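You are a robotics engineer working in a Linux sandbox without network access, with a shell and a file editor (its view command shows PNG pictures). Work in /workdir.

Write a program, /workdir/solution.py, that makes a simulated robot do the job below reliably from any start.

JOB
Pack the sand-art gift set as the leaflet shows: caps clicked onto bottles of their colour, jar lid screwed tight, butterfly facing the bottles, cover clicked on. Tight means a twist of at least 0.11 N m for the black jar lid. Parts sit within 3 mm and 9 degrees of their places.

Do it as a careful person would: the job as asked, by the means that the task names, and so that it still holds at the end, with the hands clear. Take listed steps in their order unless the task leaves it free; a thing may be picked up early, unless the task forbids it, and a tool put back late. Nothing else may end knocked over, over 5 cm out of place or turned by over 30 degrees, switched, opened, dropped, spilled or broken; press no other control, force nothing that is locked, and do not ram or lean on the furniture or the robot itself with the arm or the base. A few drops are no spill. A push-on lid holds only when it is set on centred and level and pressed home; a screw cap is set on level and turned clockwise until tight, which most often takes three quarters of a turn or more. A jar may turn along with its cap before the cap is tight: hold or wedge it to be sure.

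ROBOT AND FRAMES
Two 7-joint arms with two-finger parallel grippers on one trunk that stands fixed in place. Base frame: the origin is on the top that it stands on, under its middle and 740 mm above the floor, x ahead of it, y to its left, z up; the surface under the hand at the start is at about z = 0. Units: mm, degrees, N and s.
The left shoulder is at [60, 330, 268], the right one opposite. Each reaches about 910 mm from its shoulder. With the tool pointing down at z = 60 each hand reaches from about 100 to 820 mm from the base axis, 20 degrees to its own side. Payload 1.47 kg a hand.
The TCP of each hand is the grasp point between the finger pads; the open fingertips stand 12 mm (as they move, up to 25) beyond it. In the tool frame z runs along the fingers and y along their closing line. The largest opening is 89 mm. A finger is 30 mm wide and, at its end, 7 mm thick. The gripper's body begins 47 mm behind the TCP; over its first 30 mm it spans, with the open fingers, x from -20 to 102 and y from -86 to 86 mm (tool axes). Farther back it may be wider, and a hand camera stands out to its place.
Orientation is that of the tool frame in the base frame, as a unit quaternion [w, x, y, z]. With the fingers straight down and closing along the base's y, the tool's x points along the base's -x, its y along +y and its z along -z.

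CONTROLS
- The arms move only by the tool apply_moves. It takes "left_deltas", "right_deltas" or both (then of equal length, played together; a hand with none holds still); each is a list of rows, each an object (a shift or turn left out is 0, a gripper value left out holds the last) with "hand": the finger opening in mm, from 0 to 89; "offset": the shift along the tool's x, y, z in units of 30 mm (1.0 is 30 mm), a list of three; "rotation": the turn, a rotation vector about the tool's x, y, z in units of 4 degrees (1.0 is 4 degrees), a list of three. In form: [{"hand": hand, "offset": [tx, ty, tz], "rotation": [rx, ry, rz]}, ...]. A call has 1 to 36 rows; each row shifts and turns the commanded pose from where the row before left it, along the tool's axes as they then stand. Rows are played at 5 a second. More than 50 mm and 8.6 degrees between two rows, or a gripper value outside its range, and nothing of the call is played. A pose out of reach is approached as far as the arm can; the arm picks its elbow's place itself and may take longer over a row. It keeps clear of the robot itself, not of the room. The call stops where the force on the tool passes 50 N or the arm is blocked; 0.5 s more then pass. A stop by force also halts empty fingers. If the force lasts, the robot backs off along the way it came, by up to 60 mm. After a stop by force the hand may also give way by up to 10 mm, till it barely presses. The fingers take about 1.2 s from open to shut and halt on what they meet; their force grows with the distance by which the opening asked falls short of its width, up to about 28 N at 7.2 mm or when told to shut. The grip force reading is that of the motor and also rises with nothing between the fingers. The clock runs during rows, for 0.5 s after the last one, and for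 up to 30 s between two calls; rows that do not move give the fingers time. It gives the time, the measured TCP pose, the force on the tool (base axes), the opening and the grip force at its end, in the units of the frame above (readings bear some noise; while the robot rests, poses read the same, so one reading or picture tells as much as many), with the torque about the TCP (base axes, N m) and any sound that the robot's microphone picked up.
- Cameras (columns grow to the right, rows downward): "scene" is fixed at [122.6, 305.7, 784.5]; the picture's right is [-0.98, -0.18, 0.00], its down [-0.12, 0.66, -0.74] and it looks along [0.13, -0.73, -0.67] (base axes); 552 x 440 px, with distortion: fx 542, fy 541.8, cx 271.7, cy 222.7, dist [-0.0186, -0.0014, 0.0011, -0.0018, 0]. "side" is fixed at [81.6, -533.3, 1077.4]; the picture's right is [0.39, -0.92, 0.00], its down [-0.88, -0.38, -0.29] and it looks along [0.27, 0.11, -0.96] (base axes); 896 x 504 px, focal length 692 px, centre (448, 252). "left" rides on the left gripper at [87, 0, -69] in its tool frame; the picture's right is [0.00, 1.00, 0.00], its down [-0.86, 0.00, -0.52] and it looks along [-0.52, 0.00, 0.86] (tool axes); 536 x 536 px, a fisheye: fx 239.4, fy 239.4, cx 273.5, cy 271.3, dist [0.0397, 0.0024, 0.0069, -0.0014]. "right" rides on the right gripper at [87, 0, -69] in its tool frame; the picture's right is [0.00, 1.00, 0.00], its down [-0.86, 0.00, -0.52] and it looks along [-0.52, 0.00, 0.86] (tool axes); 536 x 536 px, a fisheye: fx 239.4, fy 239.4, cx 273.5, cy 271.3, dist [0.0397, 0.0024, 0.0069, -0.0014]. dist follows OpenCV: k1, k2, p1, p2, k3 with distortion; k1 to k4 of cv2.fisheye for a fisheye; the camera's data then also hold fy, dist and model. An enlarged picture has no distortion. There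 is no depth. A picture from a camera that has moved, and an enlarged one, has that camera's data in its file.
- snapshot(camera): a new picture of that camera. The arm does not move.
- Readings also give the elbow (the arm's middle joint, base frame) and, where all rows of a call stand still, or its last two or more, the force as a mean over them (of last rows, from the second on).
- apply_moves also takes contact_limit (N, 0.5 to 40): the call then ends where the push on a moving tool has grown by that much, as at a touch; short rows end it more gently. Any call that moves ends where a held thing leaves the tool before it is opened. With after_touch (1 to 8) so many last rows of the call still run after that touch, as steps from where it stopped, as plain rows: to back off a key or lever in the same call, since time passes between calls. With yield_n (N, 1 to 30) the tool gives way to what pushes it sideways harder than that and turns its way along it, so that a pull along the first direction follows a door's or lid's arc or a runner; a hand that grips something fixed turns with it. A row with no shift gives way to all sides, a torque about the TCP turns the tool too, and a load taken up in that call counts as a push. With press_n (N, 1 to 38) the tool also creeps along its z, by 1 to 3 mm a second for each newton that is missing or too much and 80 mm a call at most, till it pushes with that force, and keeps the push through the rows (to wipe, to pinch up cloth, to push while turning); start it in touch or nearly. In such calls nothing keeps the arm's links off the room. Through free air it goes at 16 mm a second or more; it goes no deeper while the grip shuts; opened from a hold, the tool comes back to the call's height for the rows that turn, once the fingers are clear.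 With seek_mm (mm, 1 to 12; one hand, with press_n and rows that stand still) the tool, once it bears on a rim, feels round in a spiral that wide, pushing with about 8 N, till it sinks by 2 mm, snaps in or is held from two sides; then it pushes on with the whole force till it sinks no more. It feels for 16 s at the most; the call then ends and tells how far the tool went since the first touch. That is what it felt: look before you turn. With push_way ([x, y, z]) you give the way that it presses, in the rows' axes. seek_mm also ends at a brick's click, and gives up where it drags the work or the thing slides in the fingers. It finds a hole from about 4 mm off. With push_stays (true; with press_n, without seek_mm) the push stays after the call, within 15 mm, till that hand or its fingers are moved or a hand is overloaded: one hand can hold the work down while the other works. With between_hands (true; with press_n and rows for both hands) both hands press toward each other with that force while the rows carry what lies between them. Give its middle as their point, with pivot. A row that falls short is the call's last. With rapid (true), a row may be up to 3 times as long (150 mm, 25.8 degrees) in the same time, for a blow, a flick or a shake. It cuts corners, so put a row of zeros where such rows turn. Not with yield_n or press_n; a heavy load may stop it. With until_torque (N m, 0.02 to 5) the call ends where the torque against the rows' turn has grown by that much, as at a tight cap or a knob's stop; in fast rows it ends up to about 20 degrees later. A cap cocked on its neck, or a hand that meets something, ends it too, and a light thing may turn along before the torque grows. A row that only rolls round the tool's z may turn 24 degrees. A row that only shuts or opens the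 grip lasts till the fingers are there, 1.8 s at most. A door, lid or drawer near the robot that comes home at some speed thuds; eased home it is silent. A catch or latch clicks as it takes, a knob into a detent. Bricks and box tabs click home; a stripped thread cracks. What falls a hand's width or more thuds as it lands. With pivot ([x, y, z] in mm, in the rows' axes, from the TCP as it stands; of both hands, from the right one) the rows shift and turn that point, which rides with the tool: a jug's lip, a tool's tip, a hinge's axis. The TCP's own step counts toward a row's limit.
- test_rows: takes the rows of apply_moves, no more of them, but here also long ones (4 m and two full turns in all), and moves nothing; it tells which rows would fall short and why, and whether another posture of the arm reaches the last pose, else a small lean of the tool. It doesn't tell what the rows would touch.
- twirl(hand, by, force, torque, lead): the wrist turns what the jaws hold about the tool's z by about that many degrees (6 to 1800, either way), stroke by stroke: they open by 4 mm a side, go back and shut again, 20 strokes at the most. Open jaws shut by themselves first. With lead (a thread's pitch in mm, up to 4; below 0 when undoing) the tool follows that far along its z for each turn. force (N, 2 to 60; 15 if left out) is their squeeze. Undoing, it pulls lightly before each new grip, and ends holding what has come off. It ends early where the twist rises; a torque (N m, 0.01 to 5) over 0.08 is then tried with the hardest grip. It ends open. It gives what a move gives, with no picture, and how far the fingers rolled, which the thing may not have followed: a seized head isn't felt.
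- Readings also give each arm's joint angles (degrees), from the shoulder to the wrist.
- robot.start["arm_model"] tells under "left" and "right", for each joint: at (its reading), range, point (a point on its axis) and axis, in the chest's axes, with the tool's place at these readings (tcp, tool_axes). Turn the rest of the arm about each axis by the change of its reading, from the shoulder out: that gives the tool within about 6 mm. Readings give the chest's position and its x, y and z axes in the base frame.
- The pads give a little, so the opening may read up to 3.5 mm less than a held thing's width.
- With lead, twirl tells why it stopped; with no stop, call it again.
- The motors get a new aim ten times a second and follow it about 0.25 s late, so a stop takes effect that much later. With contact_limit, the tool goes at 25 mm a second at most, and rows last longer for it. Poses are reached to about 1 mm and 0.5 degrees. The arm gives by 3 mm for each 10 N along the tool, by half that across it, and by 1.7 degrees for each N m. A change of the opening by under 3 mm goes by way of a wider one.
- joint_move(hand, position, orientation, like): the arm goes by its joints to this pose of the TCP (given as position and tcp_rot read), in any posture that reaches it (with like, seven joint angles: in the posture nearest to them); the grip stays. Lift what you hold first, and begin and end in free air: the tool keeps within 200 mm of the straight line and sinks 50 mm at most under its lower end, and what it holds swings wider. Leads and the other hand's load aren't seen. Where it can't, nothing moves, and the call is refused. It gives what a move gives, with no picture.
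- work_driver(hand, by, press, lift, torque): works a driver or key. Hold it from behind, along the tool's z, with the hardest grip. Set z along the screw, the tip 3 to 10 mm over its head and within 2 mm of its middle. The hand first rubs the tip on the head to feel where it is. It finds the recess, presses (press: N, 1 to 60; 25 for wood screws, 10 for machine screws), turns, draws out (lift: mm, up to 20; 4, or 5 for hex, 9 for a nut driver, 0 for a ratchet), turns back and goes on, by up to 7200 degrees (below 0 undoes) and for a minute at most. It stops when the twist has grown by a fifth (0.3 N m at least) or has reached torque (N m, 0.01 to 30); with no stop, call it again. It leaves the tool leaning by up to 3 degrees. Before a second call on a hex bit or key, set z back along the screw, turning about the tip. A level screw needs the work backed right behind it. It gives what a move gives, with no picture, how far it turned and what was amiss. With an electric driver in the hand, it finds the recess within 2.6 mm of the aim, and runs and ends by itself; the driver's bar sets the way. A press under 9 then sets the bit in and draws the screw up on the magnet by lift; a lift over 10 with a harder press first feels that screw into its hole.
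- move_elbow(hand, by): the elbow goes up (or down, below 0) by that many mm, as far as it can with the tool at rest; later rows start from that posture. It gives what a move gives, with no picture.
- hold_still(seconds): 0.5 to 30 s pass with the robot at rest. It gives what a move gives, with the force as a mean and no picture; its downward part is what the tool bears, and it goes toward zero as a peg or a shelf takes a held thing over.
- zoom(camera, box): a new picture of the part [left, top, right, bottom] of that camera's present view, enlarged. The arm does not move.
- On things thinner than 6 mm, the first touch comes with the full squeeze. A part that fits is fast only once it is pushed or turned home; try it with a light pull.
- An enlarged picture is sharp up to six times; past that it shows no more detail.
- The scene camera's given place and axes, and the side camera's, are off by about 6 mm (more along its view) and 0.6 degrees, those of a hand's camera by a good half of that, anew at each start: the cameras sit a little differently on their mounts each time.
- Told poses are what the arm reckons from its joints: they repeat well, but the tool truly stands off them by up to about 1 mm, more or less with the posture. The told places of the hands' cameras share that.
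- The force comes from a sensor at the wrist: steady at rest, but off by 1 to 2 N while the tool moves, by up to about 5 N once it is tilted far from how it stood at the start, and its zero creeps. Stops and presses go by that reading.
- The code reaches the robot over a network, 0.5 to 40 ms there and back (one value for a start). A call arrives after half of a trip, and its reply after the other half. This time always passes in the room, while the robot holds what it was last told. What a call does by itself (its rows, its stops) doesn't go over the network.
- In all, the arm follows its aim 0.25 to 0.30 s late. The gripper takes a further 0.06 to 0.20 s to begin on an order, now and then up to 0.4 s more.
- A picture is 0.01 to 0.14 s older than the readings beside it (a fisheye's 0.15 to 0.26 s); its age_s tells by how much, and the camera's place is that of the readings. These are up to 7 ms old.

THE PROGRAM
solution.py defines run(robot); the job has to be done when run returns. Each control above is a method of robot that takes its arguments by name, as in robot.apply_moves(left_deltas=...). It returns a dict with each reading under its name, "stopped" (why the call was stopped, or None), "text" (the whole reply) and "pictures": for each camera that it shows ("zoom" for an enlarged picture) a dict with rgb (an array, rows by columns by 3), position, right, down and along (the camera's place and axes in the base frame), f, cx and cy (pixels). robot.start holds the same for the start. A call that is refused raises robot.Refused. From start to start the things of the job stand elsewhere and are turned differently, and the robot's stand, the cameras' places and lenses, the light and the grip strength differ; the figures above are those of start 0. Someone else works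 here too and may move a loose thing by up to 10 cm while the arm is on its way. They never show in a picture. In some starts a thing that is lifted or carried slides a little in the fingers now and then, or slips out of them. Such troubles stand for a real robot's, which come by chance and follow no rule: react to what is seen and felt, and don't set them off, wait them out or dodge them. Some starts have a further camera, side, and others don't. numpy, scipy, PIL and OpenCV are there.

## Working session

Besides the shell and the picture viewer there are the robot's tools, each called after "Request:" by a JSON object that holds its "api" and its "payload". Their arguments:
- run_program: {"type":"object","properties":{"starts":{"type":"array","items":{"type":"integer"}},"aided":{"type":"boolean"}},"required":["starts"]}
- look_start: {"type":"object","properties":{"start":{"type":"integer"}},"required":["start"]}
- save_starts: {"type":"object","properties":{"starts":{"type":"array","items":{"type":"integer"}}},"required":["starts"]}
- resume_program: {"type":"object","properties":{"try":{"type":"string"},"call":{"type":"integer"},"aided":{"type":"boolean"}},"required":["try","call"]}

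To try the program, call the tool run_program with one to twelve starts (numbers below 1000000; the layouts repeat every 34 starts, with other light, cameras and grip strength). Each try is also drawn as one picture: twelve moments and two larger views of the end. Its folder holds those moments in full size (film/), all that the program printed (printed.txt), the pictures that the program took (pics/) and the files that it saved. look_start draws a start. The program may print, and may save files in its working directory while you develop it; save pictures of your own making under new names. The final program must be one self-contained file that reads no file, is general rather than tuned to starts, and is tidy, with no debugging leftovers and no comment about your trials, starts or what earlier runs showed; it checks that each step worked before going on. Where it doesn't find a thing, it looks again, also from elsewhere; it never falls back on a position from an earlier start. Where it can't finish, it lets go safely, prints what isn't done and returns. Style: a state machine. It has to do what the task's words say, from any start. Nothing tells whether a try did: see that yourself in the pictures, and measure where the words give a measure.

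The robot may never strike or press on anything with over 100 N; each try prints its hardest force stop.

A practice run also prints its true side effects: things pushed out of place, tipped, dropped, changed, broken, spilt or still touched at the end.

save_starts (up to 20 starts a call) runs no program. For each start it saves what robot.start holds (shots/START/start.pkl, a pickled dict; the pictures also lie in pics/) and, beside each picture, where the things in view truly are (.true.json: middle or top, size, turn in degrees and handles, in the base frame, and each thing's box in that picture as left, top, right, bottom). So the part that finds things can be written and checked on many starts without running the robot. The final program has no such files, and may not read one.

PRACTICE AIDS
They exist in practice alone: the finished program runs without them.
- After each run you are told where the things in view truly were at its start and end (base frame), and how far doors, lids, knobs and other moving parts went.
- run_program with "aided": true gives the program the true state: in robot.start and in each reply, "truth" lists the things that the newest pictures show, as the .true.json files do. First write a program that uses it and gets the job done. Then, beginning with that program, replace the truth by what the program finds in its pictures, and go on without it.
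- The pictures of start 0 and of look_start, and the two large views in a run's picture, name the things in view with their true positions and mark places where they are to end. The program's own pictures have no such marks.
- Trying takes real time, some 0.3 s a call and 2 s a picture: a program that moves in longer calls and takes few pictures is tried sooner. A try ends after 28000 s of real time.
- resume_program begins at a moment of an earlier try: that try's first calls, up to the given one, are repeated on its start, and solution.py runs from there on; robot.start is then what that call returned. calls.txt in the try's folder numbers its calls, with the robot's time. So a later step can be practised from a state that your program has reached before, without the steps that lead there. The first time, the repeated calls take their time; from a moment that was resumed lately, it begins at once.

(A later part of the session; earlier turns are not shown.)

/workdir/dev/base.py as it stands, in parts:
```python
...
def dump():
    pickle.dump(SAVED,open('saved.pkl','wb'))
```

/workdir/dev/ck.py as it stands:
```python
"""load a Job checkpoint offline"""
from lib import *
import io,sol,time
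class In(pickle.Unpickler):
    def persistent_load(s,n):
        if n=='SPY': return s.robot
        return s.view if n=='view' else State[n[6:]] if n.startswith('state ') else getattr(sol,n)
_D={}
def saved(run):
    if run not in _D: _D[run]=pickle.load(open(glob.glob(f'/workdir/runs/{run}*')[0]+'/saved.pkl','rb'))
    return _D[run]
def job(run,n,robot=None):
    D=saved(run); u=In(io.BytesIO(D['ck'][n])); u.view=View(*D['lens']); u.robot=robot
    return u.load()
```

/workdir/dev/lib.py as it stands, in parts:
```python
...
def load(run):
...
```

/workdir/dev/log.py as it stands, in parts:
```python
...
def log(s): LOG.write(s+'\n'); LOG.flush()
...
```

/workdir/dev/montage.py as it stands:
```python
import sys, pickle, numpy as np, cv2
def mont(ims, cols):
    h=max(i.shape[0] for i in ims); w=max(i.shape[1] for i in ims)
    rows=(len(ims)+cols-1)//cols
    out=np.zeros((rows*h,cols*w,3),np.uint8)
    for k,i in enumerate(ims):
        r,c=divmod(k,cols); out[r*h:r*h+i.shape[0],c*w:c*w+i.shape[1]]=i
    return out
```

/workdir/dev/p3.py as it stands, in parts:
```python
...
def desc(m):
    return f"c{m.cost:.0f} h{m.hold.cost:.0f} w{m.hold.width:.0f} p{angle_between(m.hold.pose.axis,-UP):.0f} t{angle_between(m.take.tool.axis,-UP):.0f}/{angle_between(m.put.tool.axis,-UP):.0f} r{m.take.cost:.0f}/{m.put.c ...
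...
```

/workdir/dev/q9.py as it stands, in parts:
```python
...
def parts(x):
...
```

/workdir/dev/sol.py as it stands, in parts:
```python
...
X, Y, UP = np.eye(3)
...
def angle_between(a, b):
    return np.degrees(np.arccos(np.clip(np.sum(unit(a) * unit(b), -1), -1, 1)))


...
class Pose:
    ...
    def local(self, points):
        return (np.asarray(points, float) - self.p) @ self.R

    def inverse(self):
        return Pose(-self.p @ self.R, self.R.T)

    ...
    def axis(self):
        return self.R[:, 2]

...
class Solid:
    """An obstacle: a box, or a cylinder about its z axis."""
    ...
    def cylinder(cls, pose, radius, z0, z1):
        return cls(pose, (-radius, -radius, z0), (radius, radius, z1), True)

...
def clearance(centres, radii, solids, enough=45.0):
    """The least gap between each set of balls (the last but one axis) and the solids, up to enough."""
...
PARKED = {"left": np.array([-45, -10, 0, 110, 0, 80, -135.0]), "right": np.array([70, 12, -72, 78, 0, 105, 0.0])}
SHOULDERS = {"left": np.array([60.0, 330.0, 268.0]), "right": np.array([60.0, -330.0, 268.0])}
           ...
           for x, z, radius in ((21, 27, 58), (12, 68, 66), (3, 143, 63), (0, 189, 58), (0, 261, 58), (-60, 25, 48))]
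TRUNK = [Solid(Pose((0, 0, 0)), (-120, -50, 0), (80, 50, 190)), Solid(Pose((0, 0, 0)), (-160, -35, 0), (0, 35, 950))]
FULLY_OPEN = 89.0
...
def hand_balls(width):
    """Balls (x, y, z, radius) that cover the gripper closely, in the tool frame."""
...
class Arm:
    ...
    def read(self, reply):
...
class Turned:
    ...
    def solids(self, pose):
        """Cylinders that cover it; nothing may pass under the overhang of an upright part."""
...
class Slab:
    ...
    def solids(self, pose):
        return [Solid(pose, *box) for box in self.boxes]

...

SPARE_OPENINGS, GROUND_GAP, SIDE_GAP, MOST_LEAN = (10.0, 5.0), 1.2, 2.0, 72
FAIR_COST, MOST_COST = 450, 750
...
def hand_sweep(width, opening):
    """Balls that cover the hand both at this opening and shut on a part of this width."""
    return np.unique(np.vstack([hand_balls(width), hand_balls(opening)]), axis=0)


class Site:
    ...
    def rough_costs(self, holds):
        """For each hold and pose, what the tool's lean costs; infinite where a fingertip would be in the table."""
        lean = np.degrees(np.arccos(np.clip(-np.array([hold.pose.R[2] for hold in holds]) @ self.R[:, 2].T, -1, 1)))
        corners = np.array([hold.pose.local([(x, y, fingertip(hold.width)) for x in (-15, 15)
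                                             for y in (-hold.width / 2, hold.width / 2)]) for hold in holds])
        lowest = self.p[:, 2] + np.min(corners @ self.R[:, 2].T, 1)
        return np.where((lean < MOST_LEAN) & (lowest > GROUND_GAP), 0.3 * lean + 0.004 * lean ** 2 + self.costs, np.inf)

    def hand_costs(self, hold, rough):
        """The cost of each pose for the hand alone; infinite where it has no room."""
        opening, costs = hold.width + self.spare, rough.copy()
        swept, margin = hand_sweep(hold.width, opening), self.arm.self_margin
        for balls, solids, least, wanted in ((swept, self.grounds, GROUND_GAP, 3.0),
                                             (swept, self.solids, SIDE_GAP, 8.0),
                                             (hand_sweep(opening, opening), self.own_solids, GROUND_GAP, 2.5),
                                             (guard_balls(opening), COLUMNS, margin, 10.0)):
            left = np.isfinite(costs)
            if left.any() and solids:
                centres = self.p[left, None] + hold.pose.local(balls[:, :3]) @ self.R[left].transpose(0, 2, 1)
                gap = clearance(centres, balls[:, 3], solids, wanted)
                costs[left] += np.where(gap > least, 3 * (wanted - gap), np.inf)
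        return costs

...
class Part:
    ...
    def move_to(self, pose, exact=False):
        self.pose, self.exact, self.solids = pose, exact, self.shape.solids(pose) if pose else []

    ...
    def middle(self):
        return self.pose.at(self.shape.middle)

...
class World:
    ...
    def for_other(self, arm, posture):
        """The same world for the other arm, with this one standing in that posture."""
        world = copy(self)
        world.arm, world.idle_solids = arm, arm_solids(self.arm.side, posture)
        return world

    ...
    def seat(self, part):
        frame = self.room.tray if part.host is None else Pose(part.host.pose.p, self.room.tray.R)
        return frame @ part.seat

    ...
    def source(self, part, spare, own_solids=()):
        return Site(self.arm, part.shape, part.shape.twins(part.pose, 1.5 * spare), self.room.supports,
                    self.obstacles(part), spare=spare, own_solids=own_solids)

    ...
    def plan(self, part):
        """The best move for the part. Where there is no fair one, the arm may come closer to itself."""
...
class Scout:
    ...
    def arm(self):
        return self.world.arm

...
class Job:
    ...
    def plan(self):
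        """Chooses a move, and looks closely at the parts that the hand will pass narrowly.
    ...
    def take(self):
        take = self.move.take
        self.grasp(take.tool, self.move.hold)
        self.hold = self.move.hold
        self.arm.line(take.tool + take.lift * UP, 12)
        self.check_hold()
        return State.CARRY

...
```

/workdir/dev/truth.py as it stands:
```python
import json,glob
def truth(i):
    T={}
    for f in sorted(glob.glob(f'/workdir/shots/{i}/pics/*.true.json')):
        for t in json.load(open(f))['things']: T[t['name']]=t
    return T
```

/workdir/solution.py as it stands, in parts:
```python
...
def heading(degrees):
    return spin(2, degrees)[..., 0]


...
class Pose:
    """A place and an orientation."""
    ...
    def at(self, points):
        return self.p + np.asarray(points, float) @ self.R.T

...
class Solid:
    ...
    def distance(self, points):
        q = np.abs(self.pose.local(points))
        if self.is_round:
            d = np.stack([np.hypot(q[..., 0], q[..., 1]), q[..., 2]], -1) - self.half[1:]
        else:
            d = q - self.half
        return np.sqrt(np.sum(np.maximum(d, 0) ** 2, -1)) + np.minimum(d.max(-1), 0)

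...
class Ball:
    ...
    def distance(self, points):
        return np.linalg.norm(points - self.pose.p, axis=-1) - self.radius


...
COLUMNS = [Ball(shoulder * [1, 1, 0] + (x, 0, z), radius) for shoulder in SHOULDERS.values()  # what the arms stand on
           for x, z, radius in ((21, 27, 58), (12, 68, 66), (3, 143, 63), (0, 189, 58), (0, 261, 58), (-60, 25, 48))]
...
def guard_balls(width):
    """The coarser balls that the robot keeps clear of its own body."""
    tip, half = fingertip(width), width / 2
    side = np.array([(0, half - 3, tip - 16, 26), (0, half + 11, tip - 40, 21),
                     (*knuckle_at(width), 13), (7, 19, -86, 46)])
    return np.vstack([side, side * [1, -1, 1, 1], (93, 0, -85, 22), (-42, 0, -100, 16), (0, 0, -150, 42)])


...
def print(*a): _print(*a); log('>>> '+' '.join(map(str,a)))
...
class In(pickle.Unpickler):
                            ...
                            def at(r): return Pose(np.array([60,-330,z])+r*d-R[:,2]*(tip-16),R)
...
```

```bash
cd /workdir; cp dev/final_v1.py solution.py; cat runs/048_start456/printed.txt; cd dev; cat > t43.py <<'E'
from lib import *
import re,pickle
o=pickle.load(open('/workdir/runs/048_start456/probe.pkl','rb'))
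D=[]
last=None
for side,cam,w,lean,az,z,p,R,t in o:
    m=re.findall(r'row (\d+): ([^;]*); short by ([\d.]+) mm and ([\d.]+)',t)
    k=(side,cam,w,lean,az)
    if k!=last: print(); print(k,end=' ')
    last=k
    if not m: s='free'; D.append((side,cam,w,lean,az,z,Pose(p,R),None))
    elif m[0][0]!='3' or float(m[0][3])>0.5: s='--'
    else:
        r=float(m[0][2]); P=Pose(p+r*heading(az),R); g=guard_balls(w)
        gaps=np.array([c.distance(P.at(g[:,:3]))-g[:,3] for c in COLUMNS]); j,i=np.unravel_index(gaps.argmin(),gaps.shape)
        s=f"{70+r:.0f}{m[0][1][-4]}[{gaps.min():.0f}:{i},{j-6}]"; D.append((side,cam,w,lean,az,z,P,m[0][1]))
    print(f'z{z}:{s}',end='  ')
pickle.dump(D,open('col2.pkl','wb'))
E
python3 t43.py
```

```text
280

('right', 0, 32, 0, 0) z12:--  z20:--  z30:--  z55:--  
('right', 0, 32, 0, 35) z12:--  z20:--  z30:--  z55:--  
('right', 0, 32, 0, 70) z12:--  z20:--  z30:--  z55:--  
('right', 0, 32, 20, 0) z12:143b[0:8,2]  z20:143b[-0:8,2]  z30:143b[-0:8,2]  z55:140b[3:8,2]  
('right', 0, 32, 20, 35) z12:140b[-2:8,2]  z20:147b[4:8,2]  z30:157b[14:8,2]  z55:137b[0:8,2]  
('right', 0, 32, 20, 70) z12:135b[-6:8,2]  z20:136b[-5:8,2]  z30:136b[-5:8,2]  z55:136b[1:8,2]  
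('right', 0, 32, 45, 0) z12:89b[-13:0,0]  z20:90b[-13:0,0]  z30:100b[-4:0,0]  z55:105b[3:0,1]  
('right', 0, 32, 45, 35) z12:87b[-13:4,0]  z20:89b[-12:4,0]  z30:99b[-2:4,0]  z55:104b[3:4,1]  
('right', 0, 32, 45, 70) z12:78b[-11:4,0]  z20:84b[-7:4,0]  z30:92b[1:4,0]  z55:96b[1:4,1]  
('right', 0, 32, 60, 0) z12:77b[-25:0,0]  z20:90b[-13:0,0]  z30:105b[1:0,0]  z55:105b[3:0,1]  
('right', 0, 32, 60, 35) z12:75b[-24:4,0]  z20:89b[-12:4,0]  z30:104b[3:4,0]  z55:104b[3:4,1]  
('right', 0, 32, 60, 70) z12:free  z20:82b[-9:4,0]  z30:95b[4:4,0]  z55:95b[-0:4,1]  
('right', 180, 32, 0, 0) z12:179b[54:9,1]  z20:180b[57:9,2]  z30:175d[51:9,2]  z55:162d[40:9,2]  
('right', 180, 32, 0, 35) z12:183b[59:9,1]  z20:179b[56:9,2]  z30:173d[50:9,2]  z55:162d[40:9,2]  
('right', 180, 32, 0, 70) z12:183b[63:9,2]  z20:185b[64:9,2]  z30:173d[51:9,2]  z55:162d[42:9,2]  
('right', 180, 32, 15, 0) z12:108d[5:0,0]  z20:109d[5:0,0]  z30:104b[0:0,0]  z55:104b[2:0,1]  
('right', 180, 32, 15, 35) z12:108d[8:0,0]  z20:109d[8:0,0]  z30:99d[-2:0,0]  z55:100b[-1:0,1]  
('right', 180, 32, 15, 70) z12:108d[17:9,2]  z20:109d[17:9,2]  z30:98d[6:9,2]  z55:93b[-2:0,1]  
('right', 180, 32, 30, 0) z12:87b[-15:0,0]  z20:92b[-11:0,0]  z30:98b[-6:0,0]  z55:104b[2:0,1]  
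('right', 180, 32, 30, 35) z12:87b[-13:0,0]  z20:90b[-11:0,0]  z30:96b[-5:0,0]  z55:102b[1:0,1]  
('right', 180, 32, 30, 70) z12:78b[-11:0,0]  z20:87b[-4:0,0]  z30:96b[5:0,0]  z55:95b[-0:0,1]  
('right', 180, 32, 45, 0) z12:83b[-19:0,0]  z20:90b[-13:0,0]  z30:101b[-3:0,0]  z55:105b[3:0,1]  
('right', 180, 32, 45, 35) z12:82b[-17:0,0]  z20:89b[-12:0,0]  z30:100b[-1:0,0]  z55:104b[3:0,1]  
('right', 180, 32, 45, 70) z12:74b[-15:0,0]  z20:82b[-9:0,0]  z30:92b[1:0,0]  z55:96b[1:0,1]  
('right', 90, 32, 0, 0) z12:181b[33:2,1]  z20:183b[35:2,1]  z30:175d[29:2,1]  z55:163d[25:2,1]  
('right', 90, 32, 0, 35) z12:180b[34:2,1]  z20:181b[36:2,1]  z30:174d[30:2,1]  z55:163d[27:2,1]  
('right', 90, 32, 0, 70) z12:181b[41:2,1]  z20:180b[41:2,1]  z30:175d[37:2,1]  z55:163d[33:2,1]  
('right', 90, 32, 25, 0) z12:122b[6:0,0]  z20:119b[2:0,0]  z30:116b[-0:0,0]  z55:116b[1:0,1]  
('right', 90, 32, 25, 35) z12:119b[6:2,1]  z20:116b[4:0,0]  z30:112b[0:0,0]  z55:112b[-1:0,1]  
('right', 90, 32, 25, 70) z12:118b[11:2,1]  z20:107b[3:2,1]  z30:104b[-1:1,1]  z55:116b[9:0,1]  
('left', 0, 12, 0, 35) z20:179b[1:8,1]  z55:179b[-1:8,2]  
('left', 0, 12, 0, 70) z20:171b[-3:8,2]  z55:171b[-8:8,2]  
('left', 0, 12, 20, 35) z20:139b[-4:8,2]  z55:138 [1:8,2]  
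('left', 0, 12, 20, 70) z20:132b[-9:8,2]  z55:137b[2:8,2]  
('left', 0, 12, 45, 35) z20:89b[-11:4,0]  z55:105b[4:4,1]  
('left', 0, 12, 45, 70) z20:80b[-9:4,0]  z55:94b[-1:4,1]  
('left', 0, 12, 60, 35) z20:89b[-11:4,0]  z55:104b[3:4,1]  
('left', 0, 12, 60, 70) z20:80b[-9:4,0]  z55:94b[-1:4,1]  
('left', 0, 32, 0, 35) z12:180b[-2:8,1]  z20:179b[1:8,1]  z30:179b[1:8,2]  z55:179b[-1:8,2]  
('left', 0, 32, 0, 70) z12:171b[-4:8,1]  z20:171b[-3:8,2]  z30:171b[-6:8,2]  z55:171b[-8:8,2]  
('left', 0, 32, 20, 35) z12:139b[-3:8,2]  z20:139b[-4:8,2]  z30:139b[-4:8,2]  z55:138 [1:8,2]  
('left', 0, 32, 20, 70) z12:132b[-9:8,2]  z20:132b[-9:8,2]  z30:132b[-9:8,2]  z55:138 [3:8,2]  
('left', 0, 32, 45, 35) z12:86b[-14:4,0]  z20:89b[-12:4,0]  z30:100b[-1:4,0]  z55:104b[3:4,1]  
('left', 0, 32, 45, 70) z12:78b[-11:4,0]  z20:80b[-11:4,0]  z30:90b[-1:4,0]  z55:95b[-0:4,1]  
('left', 0, 32, 60, 35) z12:76b[-23:4,0]  z20:89b[-12:4,0]  z30:104b[3:4,0]  z55:104b[3:4,1]  
('left', 0, 32, 60, 70) z12:free  z20:80b[-11:4,0]  z30:94b[3:4,0]  z55:94b[-1:4,1]  
('left', 0, 55, 0, 35) z20:178b[-1:8,1]  z55:179b[-1:8,2]  
('left', 0, 55, 0, 70) z20:171b[-2:8,1]  z55:171b[-8:8,2]  
('left', 0, 55, 20, 35) z20:141b[-3:8,2]  z55:138b[-1:8,2]  
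('left', 0, 55, 20, 70) z20:134b[-8:8,2]  z55:138 [1:8,2]  
('left', 0, 55, 45, 35) z20:88b[-12:4,0]  z55:101b[2:4,1]  
('left', 0, 55, 45, 70) z20:80b[-11:4,0]  z55:94b[-0:4,1]  
('left', 0, 55, 60, 35) z20:88b[-12:4,0]  z55:101b[2:4,1]  
('left', 0, 55, 60, 70) z20:80b[-11:4,0]  z55:93b[-1:4,1]  
('left', 180, 12, 0, 35) z20:125b[3:9,2]  z55:125b[4:9,2]  
('left', 180, 12, 0, 70) z20:119b[-2:9,2]  z55:125b[6:9,2]  
('left', 180, 12, 15, 35) z20:100b[-0:0,0]  z55:101b[0:0,1]  
('left', 180, 12, 15, 70) z20:93b[1:9,2]  z55:93b[-2:0,1]  
('left', 180, 12, 30, 35) z20:92b[-8:0,0]  z55:104b[3:0,1]  
('left', 180, 12, 30, 70) z20:83b[-6:0,0]  z55:95b[0:0,1]  
('left', 180, 12, 45, 35) z20:90b[-10:0,0]  z55:105b[4:0,1]  
('left', 180, 12, 45, 70) z20:81b[-8:0,0]  z55:96b[1:0,1]  
('left', 180, 32, 0, 35) z12:125b[5:9,2]  z20:125b[3:9,2]  z30:125b[2:9,2]  z55:125b[4:9,2]  
('left', 180, 32, 0, 70) z12:119b[0:9,2]  z20:119b[-2:9,2]  z30:119b[-3:9,2]  z55:125b[6:9,2]  
('left', 180, 32, 15, 35) z12:100b[0:0,0]  z20:100b[-1:0,0]  z30:100b[-1:0,0]  z55:100b[-1:0,1]  
('left', 180, 32, 15, 70) z12:94b[3:9,2]  z20:94b[2:9,2]  z30:94b[2:9,2]  z55:94b[-1:0,1]  
('left', 180, 32, 30, 35) z12:87b[-13:0,0]  z20:92b[-9:0,0]  z30:98b[-3:0,0]  z55:102b[1:0,1]  
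('left', 180, 32, 30, 70) z12:78b[-11:0,0]  z20:83b[-8:0,0]  z30:89b[-2:0,0]  z55:95b[-0:0,1]  
('left', 180, 32, 45, 35) z12:82b[-17:0,0]  z20:89b[-12:0,0]  z30:100b[-1:0,0]  z55:104b[3:0,1]  
('left', 180, 32, 45, 70) z12:74b[-15:0,0]  z20:82b[-9:0,0]  z30:92b[1:0,0]  z55:96b[1:0,1]  
('left', 180, 55, 0, 35) z20:125b[3:9,2]  z55:125b[4:9,2]  
('left', 180, 55, 0, 70) z20:118b[-2:9,2]  z55:124 [4:9,2]  
('left', 180, 55, 15, 35) z20:101b[1:0,0]  z55:101b[2:0,1]  
('left', 180, 55, 15, 70) z20:94b[1:9,2]  z55:94b[-0:0,1]  
('left', 180, 55, 30, 35) z20:89b[-11:0,0]  z55:101b[2:0,1]  
('left', 180, 55, 30, 70) z20:82b[-9:0,0]  z55:94b[-0:0,1]  
('left', 180, 55, 45, 35) z20:88b[-12:0,0]  z55:101b[2:0,1]  
('left', 180, 55, 45, 70) z20:80b[-11:0,0]  z55:95b[1:0,1]  
('left', 90, 12, 0, 35) z20:141b[4:2,1]  z55:129b[-1:3,2]  
('left', 90, 12, 0, 70) z20:131b[1:2,1]  z55:122b[-7:3,2]  
('left', 90, 12, 25, 35) z20:114b[7:2,1]  z55:104b[0:0,1]  
('left', 90, 12, 25, 70) z20:105b[4:2,1]  z55:94b[-3:0,1]  
('left', 90, 32, 0, 35) z12:149b[3:2,1]  z20:149b[4:2,1]  z30:149b[6:2,1]  z55:137b[5:2,1]  
('left', 90, 32, 0, 70) z12:140b[1:2,1]  z20:140b[1:2,1]  z30:140b[3:2,1]  z55:130b[1:3,2]  
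('left', 90, 32, 25, 35) z12:120b[7:2,1]  z20:117b[5:0,0]  z30:113b[1:0,0]  z55:113b[-0:0,1]  
('left', 90, 32, 25, 70) z12:111b[4:2,1]  z20:107b[3:2,1]  z30:104b[-1:1,1]  z55:104b[-3:0,1]  
('left', 90, 55, 0, 35) z20:159b[5:2,1]  z55:145b[4:2,2]  
('left', 90, 55, 0, 70) z20:149b[1:2,1]  z55:138b[-1:2,2]  
('left', 90, 55, 25, 35) z20:123b[1:0,0]  z55:124b[0:0,1]  
('left', 90, 55, 25, 70) z20:113b[-2:1,1]  z55:114b[-4:0,1]  
```

```bash
cd /workdir/dev; cat > t44.py <<'E'
from lib import *
import pickle
from scipy.optimize import least_squares
D=[d for d in pickle.load(open('col2.pkl','rb')) if d[7] and 'body' in d[7] and (d[0]=='left' or d[6].p[0]<1e9 and np.hypot(*(d[6].p[:2]-[60,-330]))<1e9)]
D=[d for d in D if not(d[0]=='right' and (d[3]==0 or d[1]==0 and d[3]==20))]
print(len(D))
def cols(x): return [Solid.cylinder(Pose((60+x[0],-330+x[1],0)),x[2],x[3],x[4]),Solid.cylinder(Pose((60+x[5],-330,0)),x[6],x[4],330)]
def res(x,detail=False):
    C=cols(x); out=[]
    for side,cam,w,lean,az,z,P,why in D:
        b=hand_balls(w); g=np.array([c.distance(P.at(b[:,:3]))-b[:,3] for c in C])
        out.append((g.min()-x[7],)+np.unravel_index(g.argmin(),g.shape) if detail else g.min()-x[7])
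    return out
for x0 in ([12,0,60,40,120,5,55,15],[12,0,65,45,100,3,60,10],[12,0,55,50,140,3,55,20]):
    r=least_squares(res,x0,loss='soft_l1',f_scale=2); print(r.x.round(1),np.std(r.fun).round(2),np.abs(r.fun).max().round(1))
last=None
for d,(g,j,i) in zip(D,res(r.x,True)):
    if d[:5]!=last: print(); print(d[:5],end=' ')
    last=d[:5]; print(f'z{d[5]}:{g:.1f}({i},{j})',end=' ')
E
python3 t44.py; ls ../runs/046_start388/pics | sort -n | sed -n 1,400p | awk -F_ '$1>380 && $1<440' | grep png
```

```text
217
[17.4 -0.  64.7 35.6 85.4 13.6 52.1  3.8] 2.0 14.0
[17.4 -0.  64.7 35.7 85.4 13.6 52.1  3.9] 2.0 14.0
[17.4 -0.  67.2 34.3 86.6 13.7 54.6  1.4] 2.0 14.0

('right', 0, 32, 45, 0) z12:-1.9(74,1) z20:-0.9(74,1) z30:0.0(48,0) z55:-0.8(54,0) 
('right', 0, 32, 45, 35) z12:-1.1(74,1) z20:-0.9(50,0) z30:0.0(48,0) z55:-0.3(54,0) 
('right', 0, 32, 45, 70) z12:-2.8(74,1) z20:1.2(50,0) z30:0.2(48,0) z55:-0.3(54,0) 
('right', 0, 32, 60, 0) z12:0.7(51,0) z20:1.0(50,0) z30:-0.3(54,0) z55:-0.3(54,0) 
('right', 0, 32, 60, 35) z12:-0.1(51,0) z20:1.1(50,0) z30:0.2(54,0) z55:0.2(54,0) 
('right', 0, 32, 60, 70) z20:1.6(49,0) z30:-0.8(54,0) z55:-0.8(54,0) 
('right', 180, 32, 15, 0) z30:4.1(34,1) z55:1.4(16,0) 
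('right', 180, 32, 15, 35) z55:-1.1(16,0) 
('right', 180, 32, 15, 70) z55:-0.1(16,0) 
('right', 180, 32, 30, 0) z12:-1.1(3,0) z20:0.3(2,0) z30:-0.7(1,0) z55:-0.9(16,0) 
('right', 180, 32, 30, 35) z12:-0.0(3,0) z20:0.1(2,0) z30:-1.3(1,0) z55:-1.4(16,0) 
('right', 180, 32, 30, 70) z12:-1.3(3,0) z20:2.5(2,0) z30:5.5(1,0) z55:-0.4(16,0) 
('right', 180, 32, 45, 0) z12:0.6(3,0) z20:-0.9(2,0) z30:0.3(0,0) z55:-0.8(16,0) 
('right', 180, 32, 45, 35) z12:0.7(3,0) z20:-0.9(2,0) z30:0.3(0,0) z55:-0.3(16,0) 
('right', 180, 32, 45, 70) z12:0.4(3,0) z20:-0.4(2,0) z30:0.2(0,0) z55:-0.3(16,0) 
('right', 90, 32, 25, 0) z12:-1.8(27,0) z20:0.2(27,0) z30:1.7(26,0) z55:3.2(22,0) 
('right', 90, 32, 25, 35) z12:-1.1(27,0) z20:0.7(27,0) z30:1.5(26,0) z55:1.8(19,0) 
('right', 90, 32, 25, 70) z12:7.1(27,0) z20:1.0(27,0) z30:2.9(26,0) z55:14.0(19,0) 
('left', 0, 12, 0, 35) z20:0.2(74,1) z55:0.2(74,1) 
('left', 0, 12, 0, 70) z20:-0.5(74,1) z55:-0.5(74,1) 
('left', 0, 12, 20, 35) z20:-3.1(74,1) 
('left', 0, 12, 20, 70) z20:-2.9(74,1) z55:2.0(74,1) 
('left', 0, 12, 45, 35) z20:-1.3(50,0) z55:0.4(55,0) 
('left', 0, 12, 45, 70) z20:-1.5(50,0) z55:-2.2(55,0) 
('left', 0, 12, 60, 35) z20:0.5(50,0) z55:-0.0(55,0) 
('left', 0, 12, 60, 70) z20:0.2(50,0) z55:-1.7(55,0) 
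('left', 0, 32, 0, 35) z12:-4.4(74,0) z20:0.2(74,1) z30:0.2(74,1) z55:0.2(74,1) 
('left', 0, 32, 0, 70) z12:-4.2(74,0) z20:-0.5(74,1) z30:-0.5(74,1) z55:-0.5(74,1) 
('left', 0, 32, 20, 35) z12:-3.3(74,1) z20:-3.3(74,1) z30:-3.3(74,1) 
('left', 0, 32, 20, 70) z12:-3.0(74,1) z20:-3.0(74,1) z30:-3.0(74,1) 
('left', 0, 32, 45, 35) z12:-2.1(74,1) z20:-0.9(50,0) z30:0.3(48,0) z55:-0.3(54,0) 
('left', 0, 32, 45, 70) z12:-2.8(74,1) z20:-1.6(50,0) z30:-0.1(48,0) z55:-1.3(54,0) 
('left', 0, 32, 60, 35) z12:0.7(51,0) z20:1.1(50,0) z30:0.2(54,0) z55:0.2(54,0) 
('left', 0, 32, 60, 70) z20:-0.1(50,0) z30:-1.8(54,0) z55:-1.8(54,0) 
('left', 0, 55, 0, 35) z20:-0.7(74,1) z55:0.2(74,1) 
('left', 0, 55, 0, 70) z20:-0.5(74,1) z55:-0.5(74,1) 
('left', 0, 55, 20, 35) z20:-2.2(74,1) z55:-5.2(74,1) 
('left', 0, 55, 20, 70) z20:-2.0(74,1) 
('left', 0, 55, 45, 35) z20:-2.0(74,1) z55:-1.2(54,0) 
('left', 0, 55, 45, 70) z20:-2.8(74,1) z55:-1.3(54,0) 
('left', 0, 55, 60, 35) z20:1.6(49,0) z55:-0.7(54,0) 
('left', 0, 55, 60, 70) z20:1.3(50,0) z55:-1.8(54,0) 
('left', 180, 12, 0, 35) z20:-0.1(34,1) z55:-0.1(34,1) 
('left', 180, 12, 0, 70) z20:0.6(34,1) z55:6.6(34,1) 
('left', 180, 12, 15, 35) z20:2.3(34,1) z55:-0.3(17,0) 
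('left', 180, 12, 15, 70) z20:2.0(34,1) z55:0.0(17,0) 
('left', 180, 12, 30, 35) z20:0.4(2,0) z55:0.3(17,0) 
('left', 180, 12, 30, 70) z20:0.3(2,0) z55:-0.3(17,0) 
('left', 180, 12, 45, 35) z20:-0.7(2,0) z55:0.4(17,0) 
('left', 180, 12, 45, 70) z20:-0.9(2,0) z55:-0.2(17,0) 
('left', 180, 32, 0, 35) z12:-0.1(34,1) z20:-0.1(34,1) z30:-0.1(34,1) z55:-0.1(34,1) 
('left', 180, 32, 0, 70) z12:0.6(34,1) z20:0.6(34,1) z30:0.6(34,1) z55:6.6(34,1) 
('left', 180, 32, 15, 35) z12:2.2(34,1) z20:2.2(34,1) z30:2.2(34,1) z55:-1.1(16,0) 
('left', 180, 32, 15, 70) z12:2.9(34,1) z20:2.9(34,1) z30:2.9(34,1) z55:0.9(16,0) 
('left', 180, 32, 30, 35) z12:-0.0(3,0) z20:0.7(2,0) z30:0.2(1,0) z55:-1.4(16,0) 
('left', 180, 32, 30, 70) z12:-1.3(3,0) z20:0.2(2,0) z30:-0.8(1,0) z55:-0.4(16,0) 
('left', 180, 32, 45, 35) z12:0.7(3,0) z20:-0.9(2,0) z30:0.3(0,0) z55:-0.3(16,0) 
('left', 180, 32, 45, 70) z12:0.4(3,0) z20:-0.4(2,0) z30:0.2(0,0) z55:-0.3(16,0) 
('left', 180, 55, 0, 35) z20:-0.1(34,1) z55:-0.1(34,1) 
('left', 180, 55, 0, 70) z20:-0.4(34,1) 
('left', 180, 55, 15, 35) z20:2.5(34,1) z55:1.9(16,0) 
('left', 180, 55, 15, 70) z20:2.2(34,1) z55:1.9(16,0) 
('left', 180, 55, 30, 35) z20:0.6(2,0) z55:-0.4(16,0) 
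('left', 180, 55, 30, 70) z20:0.4(2,0) z55:-0.4(16,0) 
('left', 180, 55, 45, 35) z20:0.2(2,0) z55:-1.2(16,0) 
('left', 180, 55, 45, 70) z20:-0.8(2,0) z55:-0.4(16,0) 
('left', 90, 12, 0, 35) z20:-0.5(27,0) z55:3.0(27,1) 
('left', 90, 12, 0, 70) z20:-1.1(27,0) z55:3.3(27,1) 
('left', 90, 12, 25, 35) z20:0.1(27,0) z55:2.9(19,0) 
('left', 90, 12, 25, 70) z20:0.4(27,0) z55:1.1(19,0) 
('left', 90, 32, 0, 35) z12:-1.3(27,0) z20:-1.3(27,0) z30:-1.1(27,0) z55:2.2(27,1) 
('left', 90, 32, 0, 70) z12:-0.9(27,0) z20:-0.9(27,0) z30:-0.8(27,0) z55:2.5(27,1) 
('left', 90, 32, 25, 35) z12:-0.1(27,0) z20:1.4(27,0) z30:2.5(26,0) z55:2.8(19,0) 
('left', 90, 32, 25, 70) z12:0.3(27,0) z20:1.0(27,0) z30:2.9(26,0) z55:2.0(19,0) 
('left', 90, 55, 0, 35) z20:-0.9(27,0) z55:0.6(27,1) 
('left', 90, 55, 0, 70) z20:-1.4(27,0) z55:0.9(27,1) 
('left', 90, 55, 25, 35) z20:3.2(22,0) z55:3.4(19,0) 
('left', 90, 55, 25, 70) z20:2.4(22,0) z55:1.6(19,0) 386_zoom.png
390_zoom.png
395_zoom.png
400_zoom.png
401_right.png
411_zoom.png
416_zoom.png
427_zoom.png
431_zoom.png
435_zoom.png
```

```bash
cd /workdir/dev; cat > t45.py <<'E'
from ck import *
import re
FE=[Solid.cylinder(Pose((77.4,-330,0)),68.5,0,87),Solid.cylinder(Pose((73.6,-330,0)),56,0,330)]
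for run in ('046_start422','046_start388'):
    txt=open(glob.glob(f'/workdir/runs/{run}*')[0]+'/log.txt').read()
    for n in map(int,re.findall(r'\[(\d+) [^\]]*\] RECOVER',txt)):
        J=job(run,n); a=J.arm; t=J.move.take; b=hand_balls(t.opening)
        print(n,'now',clearance(a.pose.at(b[:,:3]),b[:,3],FE).round(1),'goal',[float(clearance((t.tool+l*UP).at(b[:,:3]),b[:,3],FE).round(1)) for l in (0,36,t.lift)],J.move.hold.width,J.move.hold.cost,t.opening,round(angle_between(t.tool.axis,-UP)))
print(J.world.room.tray.p,J.world.room.mat.pose.p,J.world.room.mat.half,J.part.pose.p)
E
python3 t45.py
```

```text
430 now 4.2 goal [0.3, 0.3, 0.3] 6.5 142.68128908071864 11.5 10
508 now -0.8 goal [0.1, 0.1, 0.1] 6.5 150.937873906259 16.5 10
594 now 0.2 goal [0.6, 0.6, 0.6] 6.5 150.937873906259 16.5 10
665 now 2.2 goal [0.5, 0.5, 0.5] 6.5 142.68128908071864 16.5 10
735 now 2.1 goal [1.1, 2.4, 2.4] 6.5 135.0833835340187 11.5 10
815 now 0.8 goal [0.1, 0.1, 0.1] 6.5 142.68128908071864 16.5 10
885 now 13.4 goal [-0.3, 1.9, 1.9] 6.5 142.68128908071864 11.5 10
427 now 5.7 goal [0.5, 0.5, 0.5] 6.5 142.68128908071864 16.5 10
491 now 30.8 goal [1.1, 1.1, 1.1] 6.5 150.937873906259 16.5 10
564 now 1.7 goal [0.3, 0.3, 0.3] 6.5 142.68128908071864 16.5 10
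633 now 5.8 goal [0.3, 0.3, 0.3] 6.5 142.68128908071864 16.5 10
704 now 12.5 goal [0.7, 0.7, 0.7] 6.5 150.937873906259 16.5 10
775 now 3.4 goal [0.3, 0.3, 0.3] 6.5 142.68128908071864 16.5 10
842 now 19.4 goal [0.8, 0.8, 0.8] 6.5 142.68128908071864 16.5 10
[ 365.74 -212.14    0.34] [ 310.23 -192.14    6.44] [153.5 341.    6.1] [ 139.61 -273.64    0.75]
```

View /workdir/runs/046_start388/pics/401_right.png

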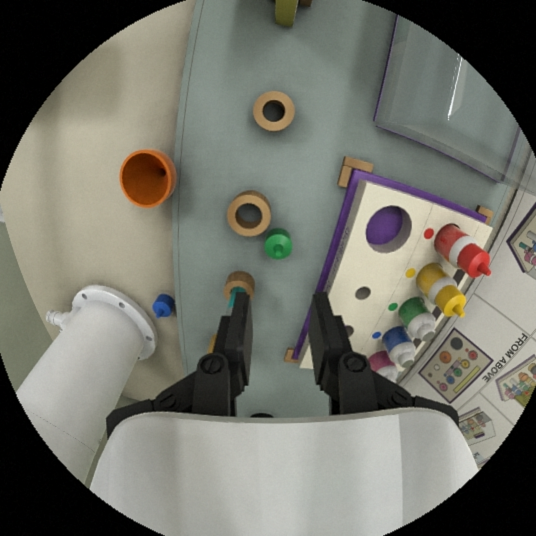

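```bash
cd /workdir; python3 - <<'E'
import re
p='src/20_body.py'; s=open(p).read()
s=s.replace('''TRUNK = [''','''KEEP_OUT = [Solid.cylinder(Pose(shoulder * [1, 1, 0] + x * X), radius, 0, top)  # where the robot lets no hand go
            for shoulder in SHOULDERS.values() for x, radius, top in ((17.4, 68.5, 87), (13.6, 56, 330))]
TRUNK = [''',1)
open(p,'w').write(s)
p='src/60_planner.py'; s=open(p).read()
s=s.replace('''                                             (guard_balls(opening), COLUMNS, margin, 10.0)):''','''                                             (guard_balls(opening), COLUMNS, margin, 10.0),
                                             (swept, KEEP_OUT, KEEP_OUT_GAP, 8.0)):''',1)
s=s.replace('SPARE_OPENINGS, GROUND_GAP, SIDE_GAP, MOST_LEAN = (10.0, 5.0), 1.2, 2.0, 72','SPARE_OPENINGS, MOST_LEAN = (10.0, 5.0), 72\nGROUND_GAP, SIDE_GAP, KEEP_OUT_GAP = 1.2, 2.0, 3.5')
open(p,'w').write(s)
E
python3 dev/build.py; cd dev; cat > t46.py <<'E'
from ck import *
import sol,time
from p3 import desc
J=job('046_start388',401); W=J.world
for p in W.parts:
    if p.pose and not p.packed: print(p.name,p.middle.round(),round(p.pose.tilt),p.exact)
p=next(p for p in W.parts if p.name=='blue cap')
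for q in W.parts[:8]:
    if not q.packed: q.move_to(W.seat(q)); q.packed=True
R,L=(J.arm,J.idle_arm) if J.arm.side=='right' else (J.idle_arm,J.arm)
for name,w in (('right',W),('left',W.for_other(L,PARKED['right']))):
    t=time.time(); m=w.plan(p); print(name,m and (desc(m),m.take.tool.p.round(),m.take.opening,m.take.posture.round(),w.arm.self_margin),round(time.time()-t))
    if m:
        b=hand_balls(m.take.opening); print(clearance(m.take.tool.at(b[:,:3]),b[:,3],KEEP_OUT), m.take.tool.R.round(2))
E
timeout 400 python3 t46.py
```

```text
Traceback (most recent call last):
  File "/workdir/dev/t46.py", line 4, in <module>
    J=job('046_start388',401); W=J.world
  File "/workdir/dev/ck.py", line 13, in job
    D=saved(run); u=In(io.BytesIO(D['ck'][n])); u.view=View(*D['lens']); u.robot=robot
                                  ~~~~~~~^^^
KeyError: 401
```

```bash
cd /workdir/dev; cat ck.py; python3 - <<'E'
from ck import *
print(sorted(saved('046_start388')['ck'].keys())[-60:])
E
sed -n '/^\[39/,/^\[43/p' ../runs/046_start388/log.txt | cut -c1-200 | head -30
```

```text
"""load a Job checkpoint offline"""
from lib import *
import io,sol,time
class In(pickle.Unpickler):
    def persistent_load(s,n):
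        if n=='SPY': return s.robot
        return s.view if n=='view' else State[n[6:]] if n.startswith('state ') else getattr(sol,n)
_D={}
def saved(run):
    if run not in _D: _D[run]=pickle.load(open(glob.glob(f'/workdir/runs/{run}*')[0]+'/saved.pkl','rb'))
    return _D[run]
def job(run,n,robot=None):
    D=saved(run); u=In(io.BytesIO(D['ck'][n])); u.view=View(*D['lens']); u.robot=robot
    return u.load()
[393, 397, 422, 427, 428, 432, 433, 454, 461, 464, 489, 491, 492, 496, 497, 521, 529, 532, 557, 564, 565, 568, 569, 591, 599, 602, 628, 633, 634, 639, 640, 662, 671, 674, 700, 704, 705, 708, 709, 733, 741, 744, 769, 775, 776, 778, 779, 801, 809, 812, 837, 842, 843, 846, 847, 868, 876, 879, 905, 910]
[393 p82 t487 cpu56] PLAN blue cap
  plan move=c635 h143 w6 p10 t10/10 r460/7 lift40/40 open16 stage0[ -60. -195.   12.] doubtful=None
  fetch move=c306 h143 w6 p10 t10/10 r77/45 lift40/40 open16 stage0[ -90. -180.   12.]
[393 p82 t487 cpu66] CHANGE_HANDS blue cap
[397 p82 t504 cpu66] CALIBRATE blue cap
  calibrated [ 366.83 -212.23    0.1 ] [0.   0.   0.08] share=0.62 error=[-2.6  -1.38  0.59 -0.29  0.    0.18]
[422 p90 t532 cpu67] PLAN blue cap
  plan move=c306 h143 w6 p10 t10/10 r77/45 lift40/40 open16 stage0[ -90. -180.   12.] doubtful=None
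[422 p90 t532 cpu69] APPROACH blue cap
    !! joint_move refused: it found no way there; nothing moved
    !! joint_move refused: it found no way there; nothing moved
    !! joint_move refused: it found no way there; nothing moved
    !! joint_move refused: it found no way there; nothing moved
    !! joint_move refused: it found no way there; nothing moved
    !! joint_move refused: it found no way there; nothing moved
    !! joint_move refused: it found no way there; nothing moved
>>> APPROACH, blue cap: the arm does not get there
[427 p90 t541 cpu69] RECOVER blue cap
[428 p90 t542 cpu69] CHANGE_HANDS blue cap
[432 p90 t552 cpu69] CALIBRATE blue cap
```

```bash
cd /workdir/dev; sed -i "s/job('046_start388',401)/job('046_start388',393)/" t46.py; timeout 400 python3 t46.py
```

```text
blue cap [ 140. -274.   13.] 0 True
pink cap [ 398. -524.   27.] 9 False
jar [ 212. -309.   34.] 0 False
lid [ 281. -500.   19.] 180 False
funnel [ 148. -133.   22.] 0 True
tube [262. 105.  47.] 0 False
brush [ 220. -225.   48.] 0 False
card [220.  46.  51.] 0 False
cover [371.  33. 106.] 0 True
right None 9
left None 5
```

```bash
cd /workdir/dev; cat > t46.py <<'E'
from ck import *
import sol,time
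from p3 import desc
from multiprocessing import Pool
def f(a):
    gone,side,gap=a
    sol.KEEP_OUT_GAP=gap
    J=job('046_start388',393); W=J.world
    p=next(p for p in W.parts if p.name=='blue cap')
    R,L=(J.arm,J.idle_arm) if J.arm.side=='right' else (J.idle_arm,J.arm)
    for q in W.parts:
        if q.name in gone: q.move_to(None)
    w=W if side=='right' else W.for_other(L,PARKED['right'])
    t=time.time(); m=w.plan(p); s=f'{gone} {side} {gap} {m and (desc(m),m.take.tool.p.round(),m.take.opening,m.take.posture.round(),w.arm.self_margin)} {round(time.time()-t)}'
    if m:
        b=hand_balls(m.take.opening); s+=f' gap {clearance(m.take.tool.at(b[:,:3]),b[:,3],KEEP_OUT):.1f} axis {m.take.tool.axis.round(2)}'
    return s
with Pool(4) as P:
    for s in P.imap(f,[(g,s,gap) for g,gap in (((),2),(('brush',),3.5),(('jar',),3.5),(('funnel',),3.5),(('brush','jar'),3.5)) for s in ('right','left')]): print(s,flush=True)
E
nproc; timeout 500 python3 t46.py
```

```text
2
() right 2 None 20
() left 2 None 20
('brush',) right 3.5 None 20
('brush',) left 3.5 None 19
('jar',) right 3.5 None 13
('jar',) left 3.5 None 12
('funnel',) right 3.5 None 13
('funnel',) left 3.5 None 12
('brush', 'jar') right 3.5 None 7
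('brush', 'jar') left 3.5 None 6
```

```bash
cd /workdir/dev; cat > t47.py <<'E'
from ck import *
import sol,time
J=job('046_start388',393); W=J.world
p=next(p for p in W.parts if p.name=='blue cap')
R,L=(J.arm,J.idle_arm) if J.arm.side=='right' else (J.idle_arm,J.arm)
w=W.for_other(L,PARKED['right'])
S=w.source(p,5.0); holds=p.shape.holds; rough=S.rough_costs(holds)
rows=[]
for k,h in enumerate(holds):
    ok=np.isfinite(rough[k])
    if not ok.any(): continue
    o=h.width+5; sw=hand_sweep(h.width,o)
    def gap(balls,solids,idx):
        c=S.p[idx,None]+h.pose.local(balls[:,:3])@S.R[idx].transpose(0,2,1); return clearance(c,balls[:,3],solids,30.)
    idx=np.nonzero(ok)[0]; g1=gap(sw,KEEP_OUT,idx); idx,g1=idx[g1>2],g1[g1>2]
    if not len(idx): continue
    g2=gap(sw,S.grounds,idx); m=g2>1.2; idx,g1,g2=idx[m],g1[m],g2[m]
    if not len(idx): continue
    g3=gap(guard_balls(o),COLUMNS,idx)
    gs=np.array([gap(sw,[s],idx) for s in S.solids])
    for n,i in enumerate(idx):
        tool=S.poses[i]@h.pose.inverse()
        rows.append((h.cost,h.width,angle_between(tool.axis,-UP),g1[n],g2[n],g3[n],gs[:,n].min(),gs[:,n].argmin(),*tool.p,*tool.R[:,0]))
rows=np.array(rows); print(len(rows))
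np.set_printoptions(linewidth=200,suppress=True,precision=1)
print(rows[np.argsort(-rows[:,6])[:25]])
for i in np.unique(rows[:,7]).astype(int): s=S.solids[i]; print(i,(rows[:,7]==i).sum(),s.pose.p.round(),s.half.round())
E
timeout 500 python3 t47.py; cat ../src/50_room.py | head -80
```

```text
0
# ---------------------------------------------------------------- the work place, in the tray's frame

COLOURS = ["red", "yellow", "green", "blue", "pink"]
MAT_TOP, TRAY_TOP, WELL_FLOOR = 12.2, 34.0, 18.0
MAT = ((-209, -321, 0), (98, 361, MAT_TOP))
WELLS = {colour: (20, 76 - 38 * i, 14.7) for i, colour in enumerate(COLOURS)}
WELLS.update(jar=(-40, 70, 19.7), funnel=(-40, 10, 7.1), tube=(-40, -38, 9.7), brush=(-40, -78, 7.1))
DOTS = [(-3, WELLS[colour][1], 5) for colour in COLOURS]
SLOT = ((49, -60), (63, 60))
RINGS = [(-145, -12.5, 13.5), (-145, 62.5, 17), (-145, 137.5, 15)]


class Room:
    """What stands fixed round the tray. The tray's frame lies under its middle, level with the table."""

    def __init__(self, tray):
        self.tray = tray
        self.table = Solid(tray, (-900, -1500, -300), (900, 1500, 0))
        self.mat = Solid(tray, *MAT)
        self.insert = Solid(tray, (-70, -100, 0), (70, 100, TRAY_TOP))
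        self.brackets = Solid(tray, (-84, -114, 0), (84, 114, 24))
        self.rings = [Solid.cylinder(tray + tray.R @ (x, y, 0), r, 0, MAT_TOP + 17) for x, y, r in RINGS]
        self.holder = Solid(tray, (-159, 216, 0), (-131, 299, MAT_TOP + 20))
        self.leaflet = Solid(tray @ Pose((113, 0, 0), spin(1, 30)), (0, -196, 0), (70, 227, 320))
        self.bins = [Solid(tray, (-215, 388, 0), (-15, 700, 40)), Solid(tray, (-15, 455, 0), (200, 700, 40))]
        self.walls = [Solid(tray, (-900, -900, -300), (900, -337, 2000)),
                      Solid(tray, (330, -900, -300), (900, 1500, 2000))]
        self.work_area = Solid(tray, (-330, -340, 0), (200, 400, 120))
        self.grounds = [self.table, self.mat]
        self.supports = [*self.grounds, self.insert]
        self.furniture = [self.insert, self.brackets, *self.rings, self.holder, self.leaflet,
                          *self.bins, *self.walls, *TRUNK]
        self.painted = ([("sticks", solid) for solid in (*self.rings, self.holder)]
                        + [(None, solid) for solid in (self.leaflet, *self.bins, *TRUNK)])

    def floor(self, points):
        """The height of the table, the mat or the tray under the points."""
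        p = self.tray.local(points)[..., :2]
        on_mat, on_tray = np.all((p > MAT[0][:2]) & (p < MAT[1][:2]), -1), np.all(np.abs(p) < (70, 100), -1)
        return self.tray.p[2] + np.where(on_tray, TRAY_TOP, MAT_TOP * on_mat)


class TrayTop:
    """The holes and dots in the tray's top."""

    def edges(self, eye):
        circles = [circle((x, y, TRAY_TOP), r) for x, y, r in [*WELLS.values(), *DOTS]]
        return [np.vstack(part) for part in zip(*circles)]

    def picture(self, points):
        x, y = points[..., 0], points[..., 1]
        bright = (np.abs(x) < 70) & (np.abs(y) < 100)
        bright &= ~np.all((points[..., :2] > SLOT[0]) & (points[..., :2] < SLOT[1]), -1)
        for well in WELLS.values():
            bright &= np.hypot(x - well[0], y - well[1]) > well[2]
        return cv2.GaussianBlur(bright.astype(np.float32), (0, 0), 1)


def level_grid(low, high, z, step):
    xs, ys = (np.arange(low[k], high[k] + step / 2, step) for k in (0, 1))
    return np.stack(np.broadcast_arrays(xs[:, None], ys, z), -1)


def spot_tray(view):
    """How well the tray's top matches in this view, and where."""
    grid, patch = level_grid((150, -700), (700, 200), TRAY_TOP, 2), level_grid((-76, -106), (76, 106), 0, 2)
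    grey = np.log(view.colours(view.project(grid)).mean(-1) + 10)
    found = []
    for yaw in range(-12, 13, 4):
        match = cv2.matchTemplate(grey, TrayTop().picture(patch @ spin(2, yaw)), cv2.TM_CCOEFF_NORMED)
        i, j = np.unravel_index(np.argmax(match), match.shape)
        middle = grid[i + len(patch) // 2, j + patch.shape[1] // 2]
        found.append((match[i, j], Pose(middle * [1, 1, 0], spin(2, yaw))))
    return max(found, key=lambda pair: pair[0])


def fit_mount(views, tray, doubt, solids):
    """The camera's mounting error, the tray's place and the share of edges found, from views of the tray.

    The tray is taken to be within doubt of where it is given, and the solids may hide parts of it.Traceback (most recent call last):
  File "/workdir/dev/t47.py", line 26, in <module>
    print(rows[np.argsort(-rows[:,6])[:25]])
                           ~~~~^^^^^
IndexError: too many indices for array: array is 1-dimensional, but 2 were indexed
```

```bash
cd /workdir/dev; python3 - <<'E'
s=open('t47.py').read()
s=s.replace("idx,g1=idx[g1>2],g1[g1>2]","idx,g1=idx[g1>-6],g1[g1>-6]").replace("m=g2>1.2","m=g2>-1")
s=s.replace("print(rows[np.argsort(-rows[:,6])[:25]])","""
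for wd in (22,6.5):
  for l in range(0,80,10):
    r=rows[(rows[:,1]==wd)&(abs(rows[:,2]-l)<1)]
    for r in (r,r[r[:,4]>1.2]):
      if len(r): print(r[np.argmax(r[:,3])])
""")
open('t47.py','w').write(s)
E
timeout 500 python3 t47.py
```

```text
424
[  40.2   22.    40.    -5.4    0.6   -2.2   -4.4   36.   144.4 -269.7   34.7    0.6    0.5   -0.6]
[  40.3   22.    50.    -4.3    0.3   -1.   -13.7   36.   146.2 -268.2   33.9   -0.5   -0.4    0.8]
[  31.4   22.    60.    -2.7   -0.7    0.1  -27.2   36.   147.7 -267.    29.7   -0.4   -0.3    0.9]
[  38.1   22.    60.    -6.     1.6   -1.3  -34.9   36.   152.5 -269.7   31.2   -0.5   -0.1    0.9]
[ 150.9    6.5   10.     1.9    3.8    2.8    5.5   61.   140.8 -261.4   42.6    0.1    1.    -0.2]
[ 150.9    6.5   10.     1.9    3.8    2.8    5.5   61.   140.8 -261.4   42.6    0.1    1.    -0.2]
[ 141.2    6.5   20.     5.3   -0.7    6.7    6.9   36.   149.2 -265.7   40.2    0.7    0.6   -0.3]
[ 141.2    6.5   20.    -0.4    2.7    3.2   15.9   36.   140.8 -261.3   40.2    0.1    0.9   -0.3]
[ 142.9    6.5   30.    -3.5    4.2   -0.4    6.8   36.   144.6 -269.6   43.4    0.7    0.6   -0.5]
[ 142.9    6.5   30.    -3.5    4.2   -0.4    6.8   36.   144.6 -269.6   43.4    0.7    0.6   -0.5]
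[ 127.8    6.5   40.    -3.7    5.7   -4.4    4.1   61.   137.9 -267.9   43.    -0.2    0.7   -0.6]
[ 127.8    6.5   40.    -3.7    5.7   -4.4    4.1   61.   137.9 -267.9   43.    -0.2    0.7   -0.6]
[ 132.7    6.5   50.    -1.3    7.9   -3.3    5.1   31.   149.7 -278.9   40.7   -0.6    0.3    0.8]
[ 132.7    6.5   50.    -1.3    7.9   -3.3    5.1   31.   149.7 -278.9   40.7   -0.6    0.3    0.8]
[ 140.3    6.5   60.    -2.    10.9   -3.8   -3.3   31.   148.7 -278.4   41.    -0.4    0.2    0.9]
[ 140.3    6.5   60.    -2.    10.9   -3.8   -3.3   31.   148.7 -278.4   41.    -0.4    0.2    0.9]
[ 144.5    6.5   70.     1.6    2.9    3.9  -30.2   36.   150.9 -264.3   39.6   -0.3   -0.2    0.9]
[ 144.5    6.5   70.     1.6    2.9    3.9  -30.2   36.   150.9 -264.3   39.6   -0.3   -0.2    0.9]
3 2 [ 221. -150.   15.] [17. 17. 15.]
31 46 [ 212. -309.   51.] [16. 16.  4.]
32 4 [ 212. -309.   30.] [19. 19. 17.]
34 50 [ 148. -133.   22.] [20. 20. 22.]
36 138 [ 220. -225.   48.] [ 8.  8. 35.]
61 184 [  60. -330.  134.] [ 64.  64. 134.]
```

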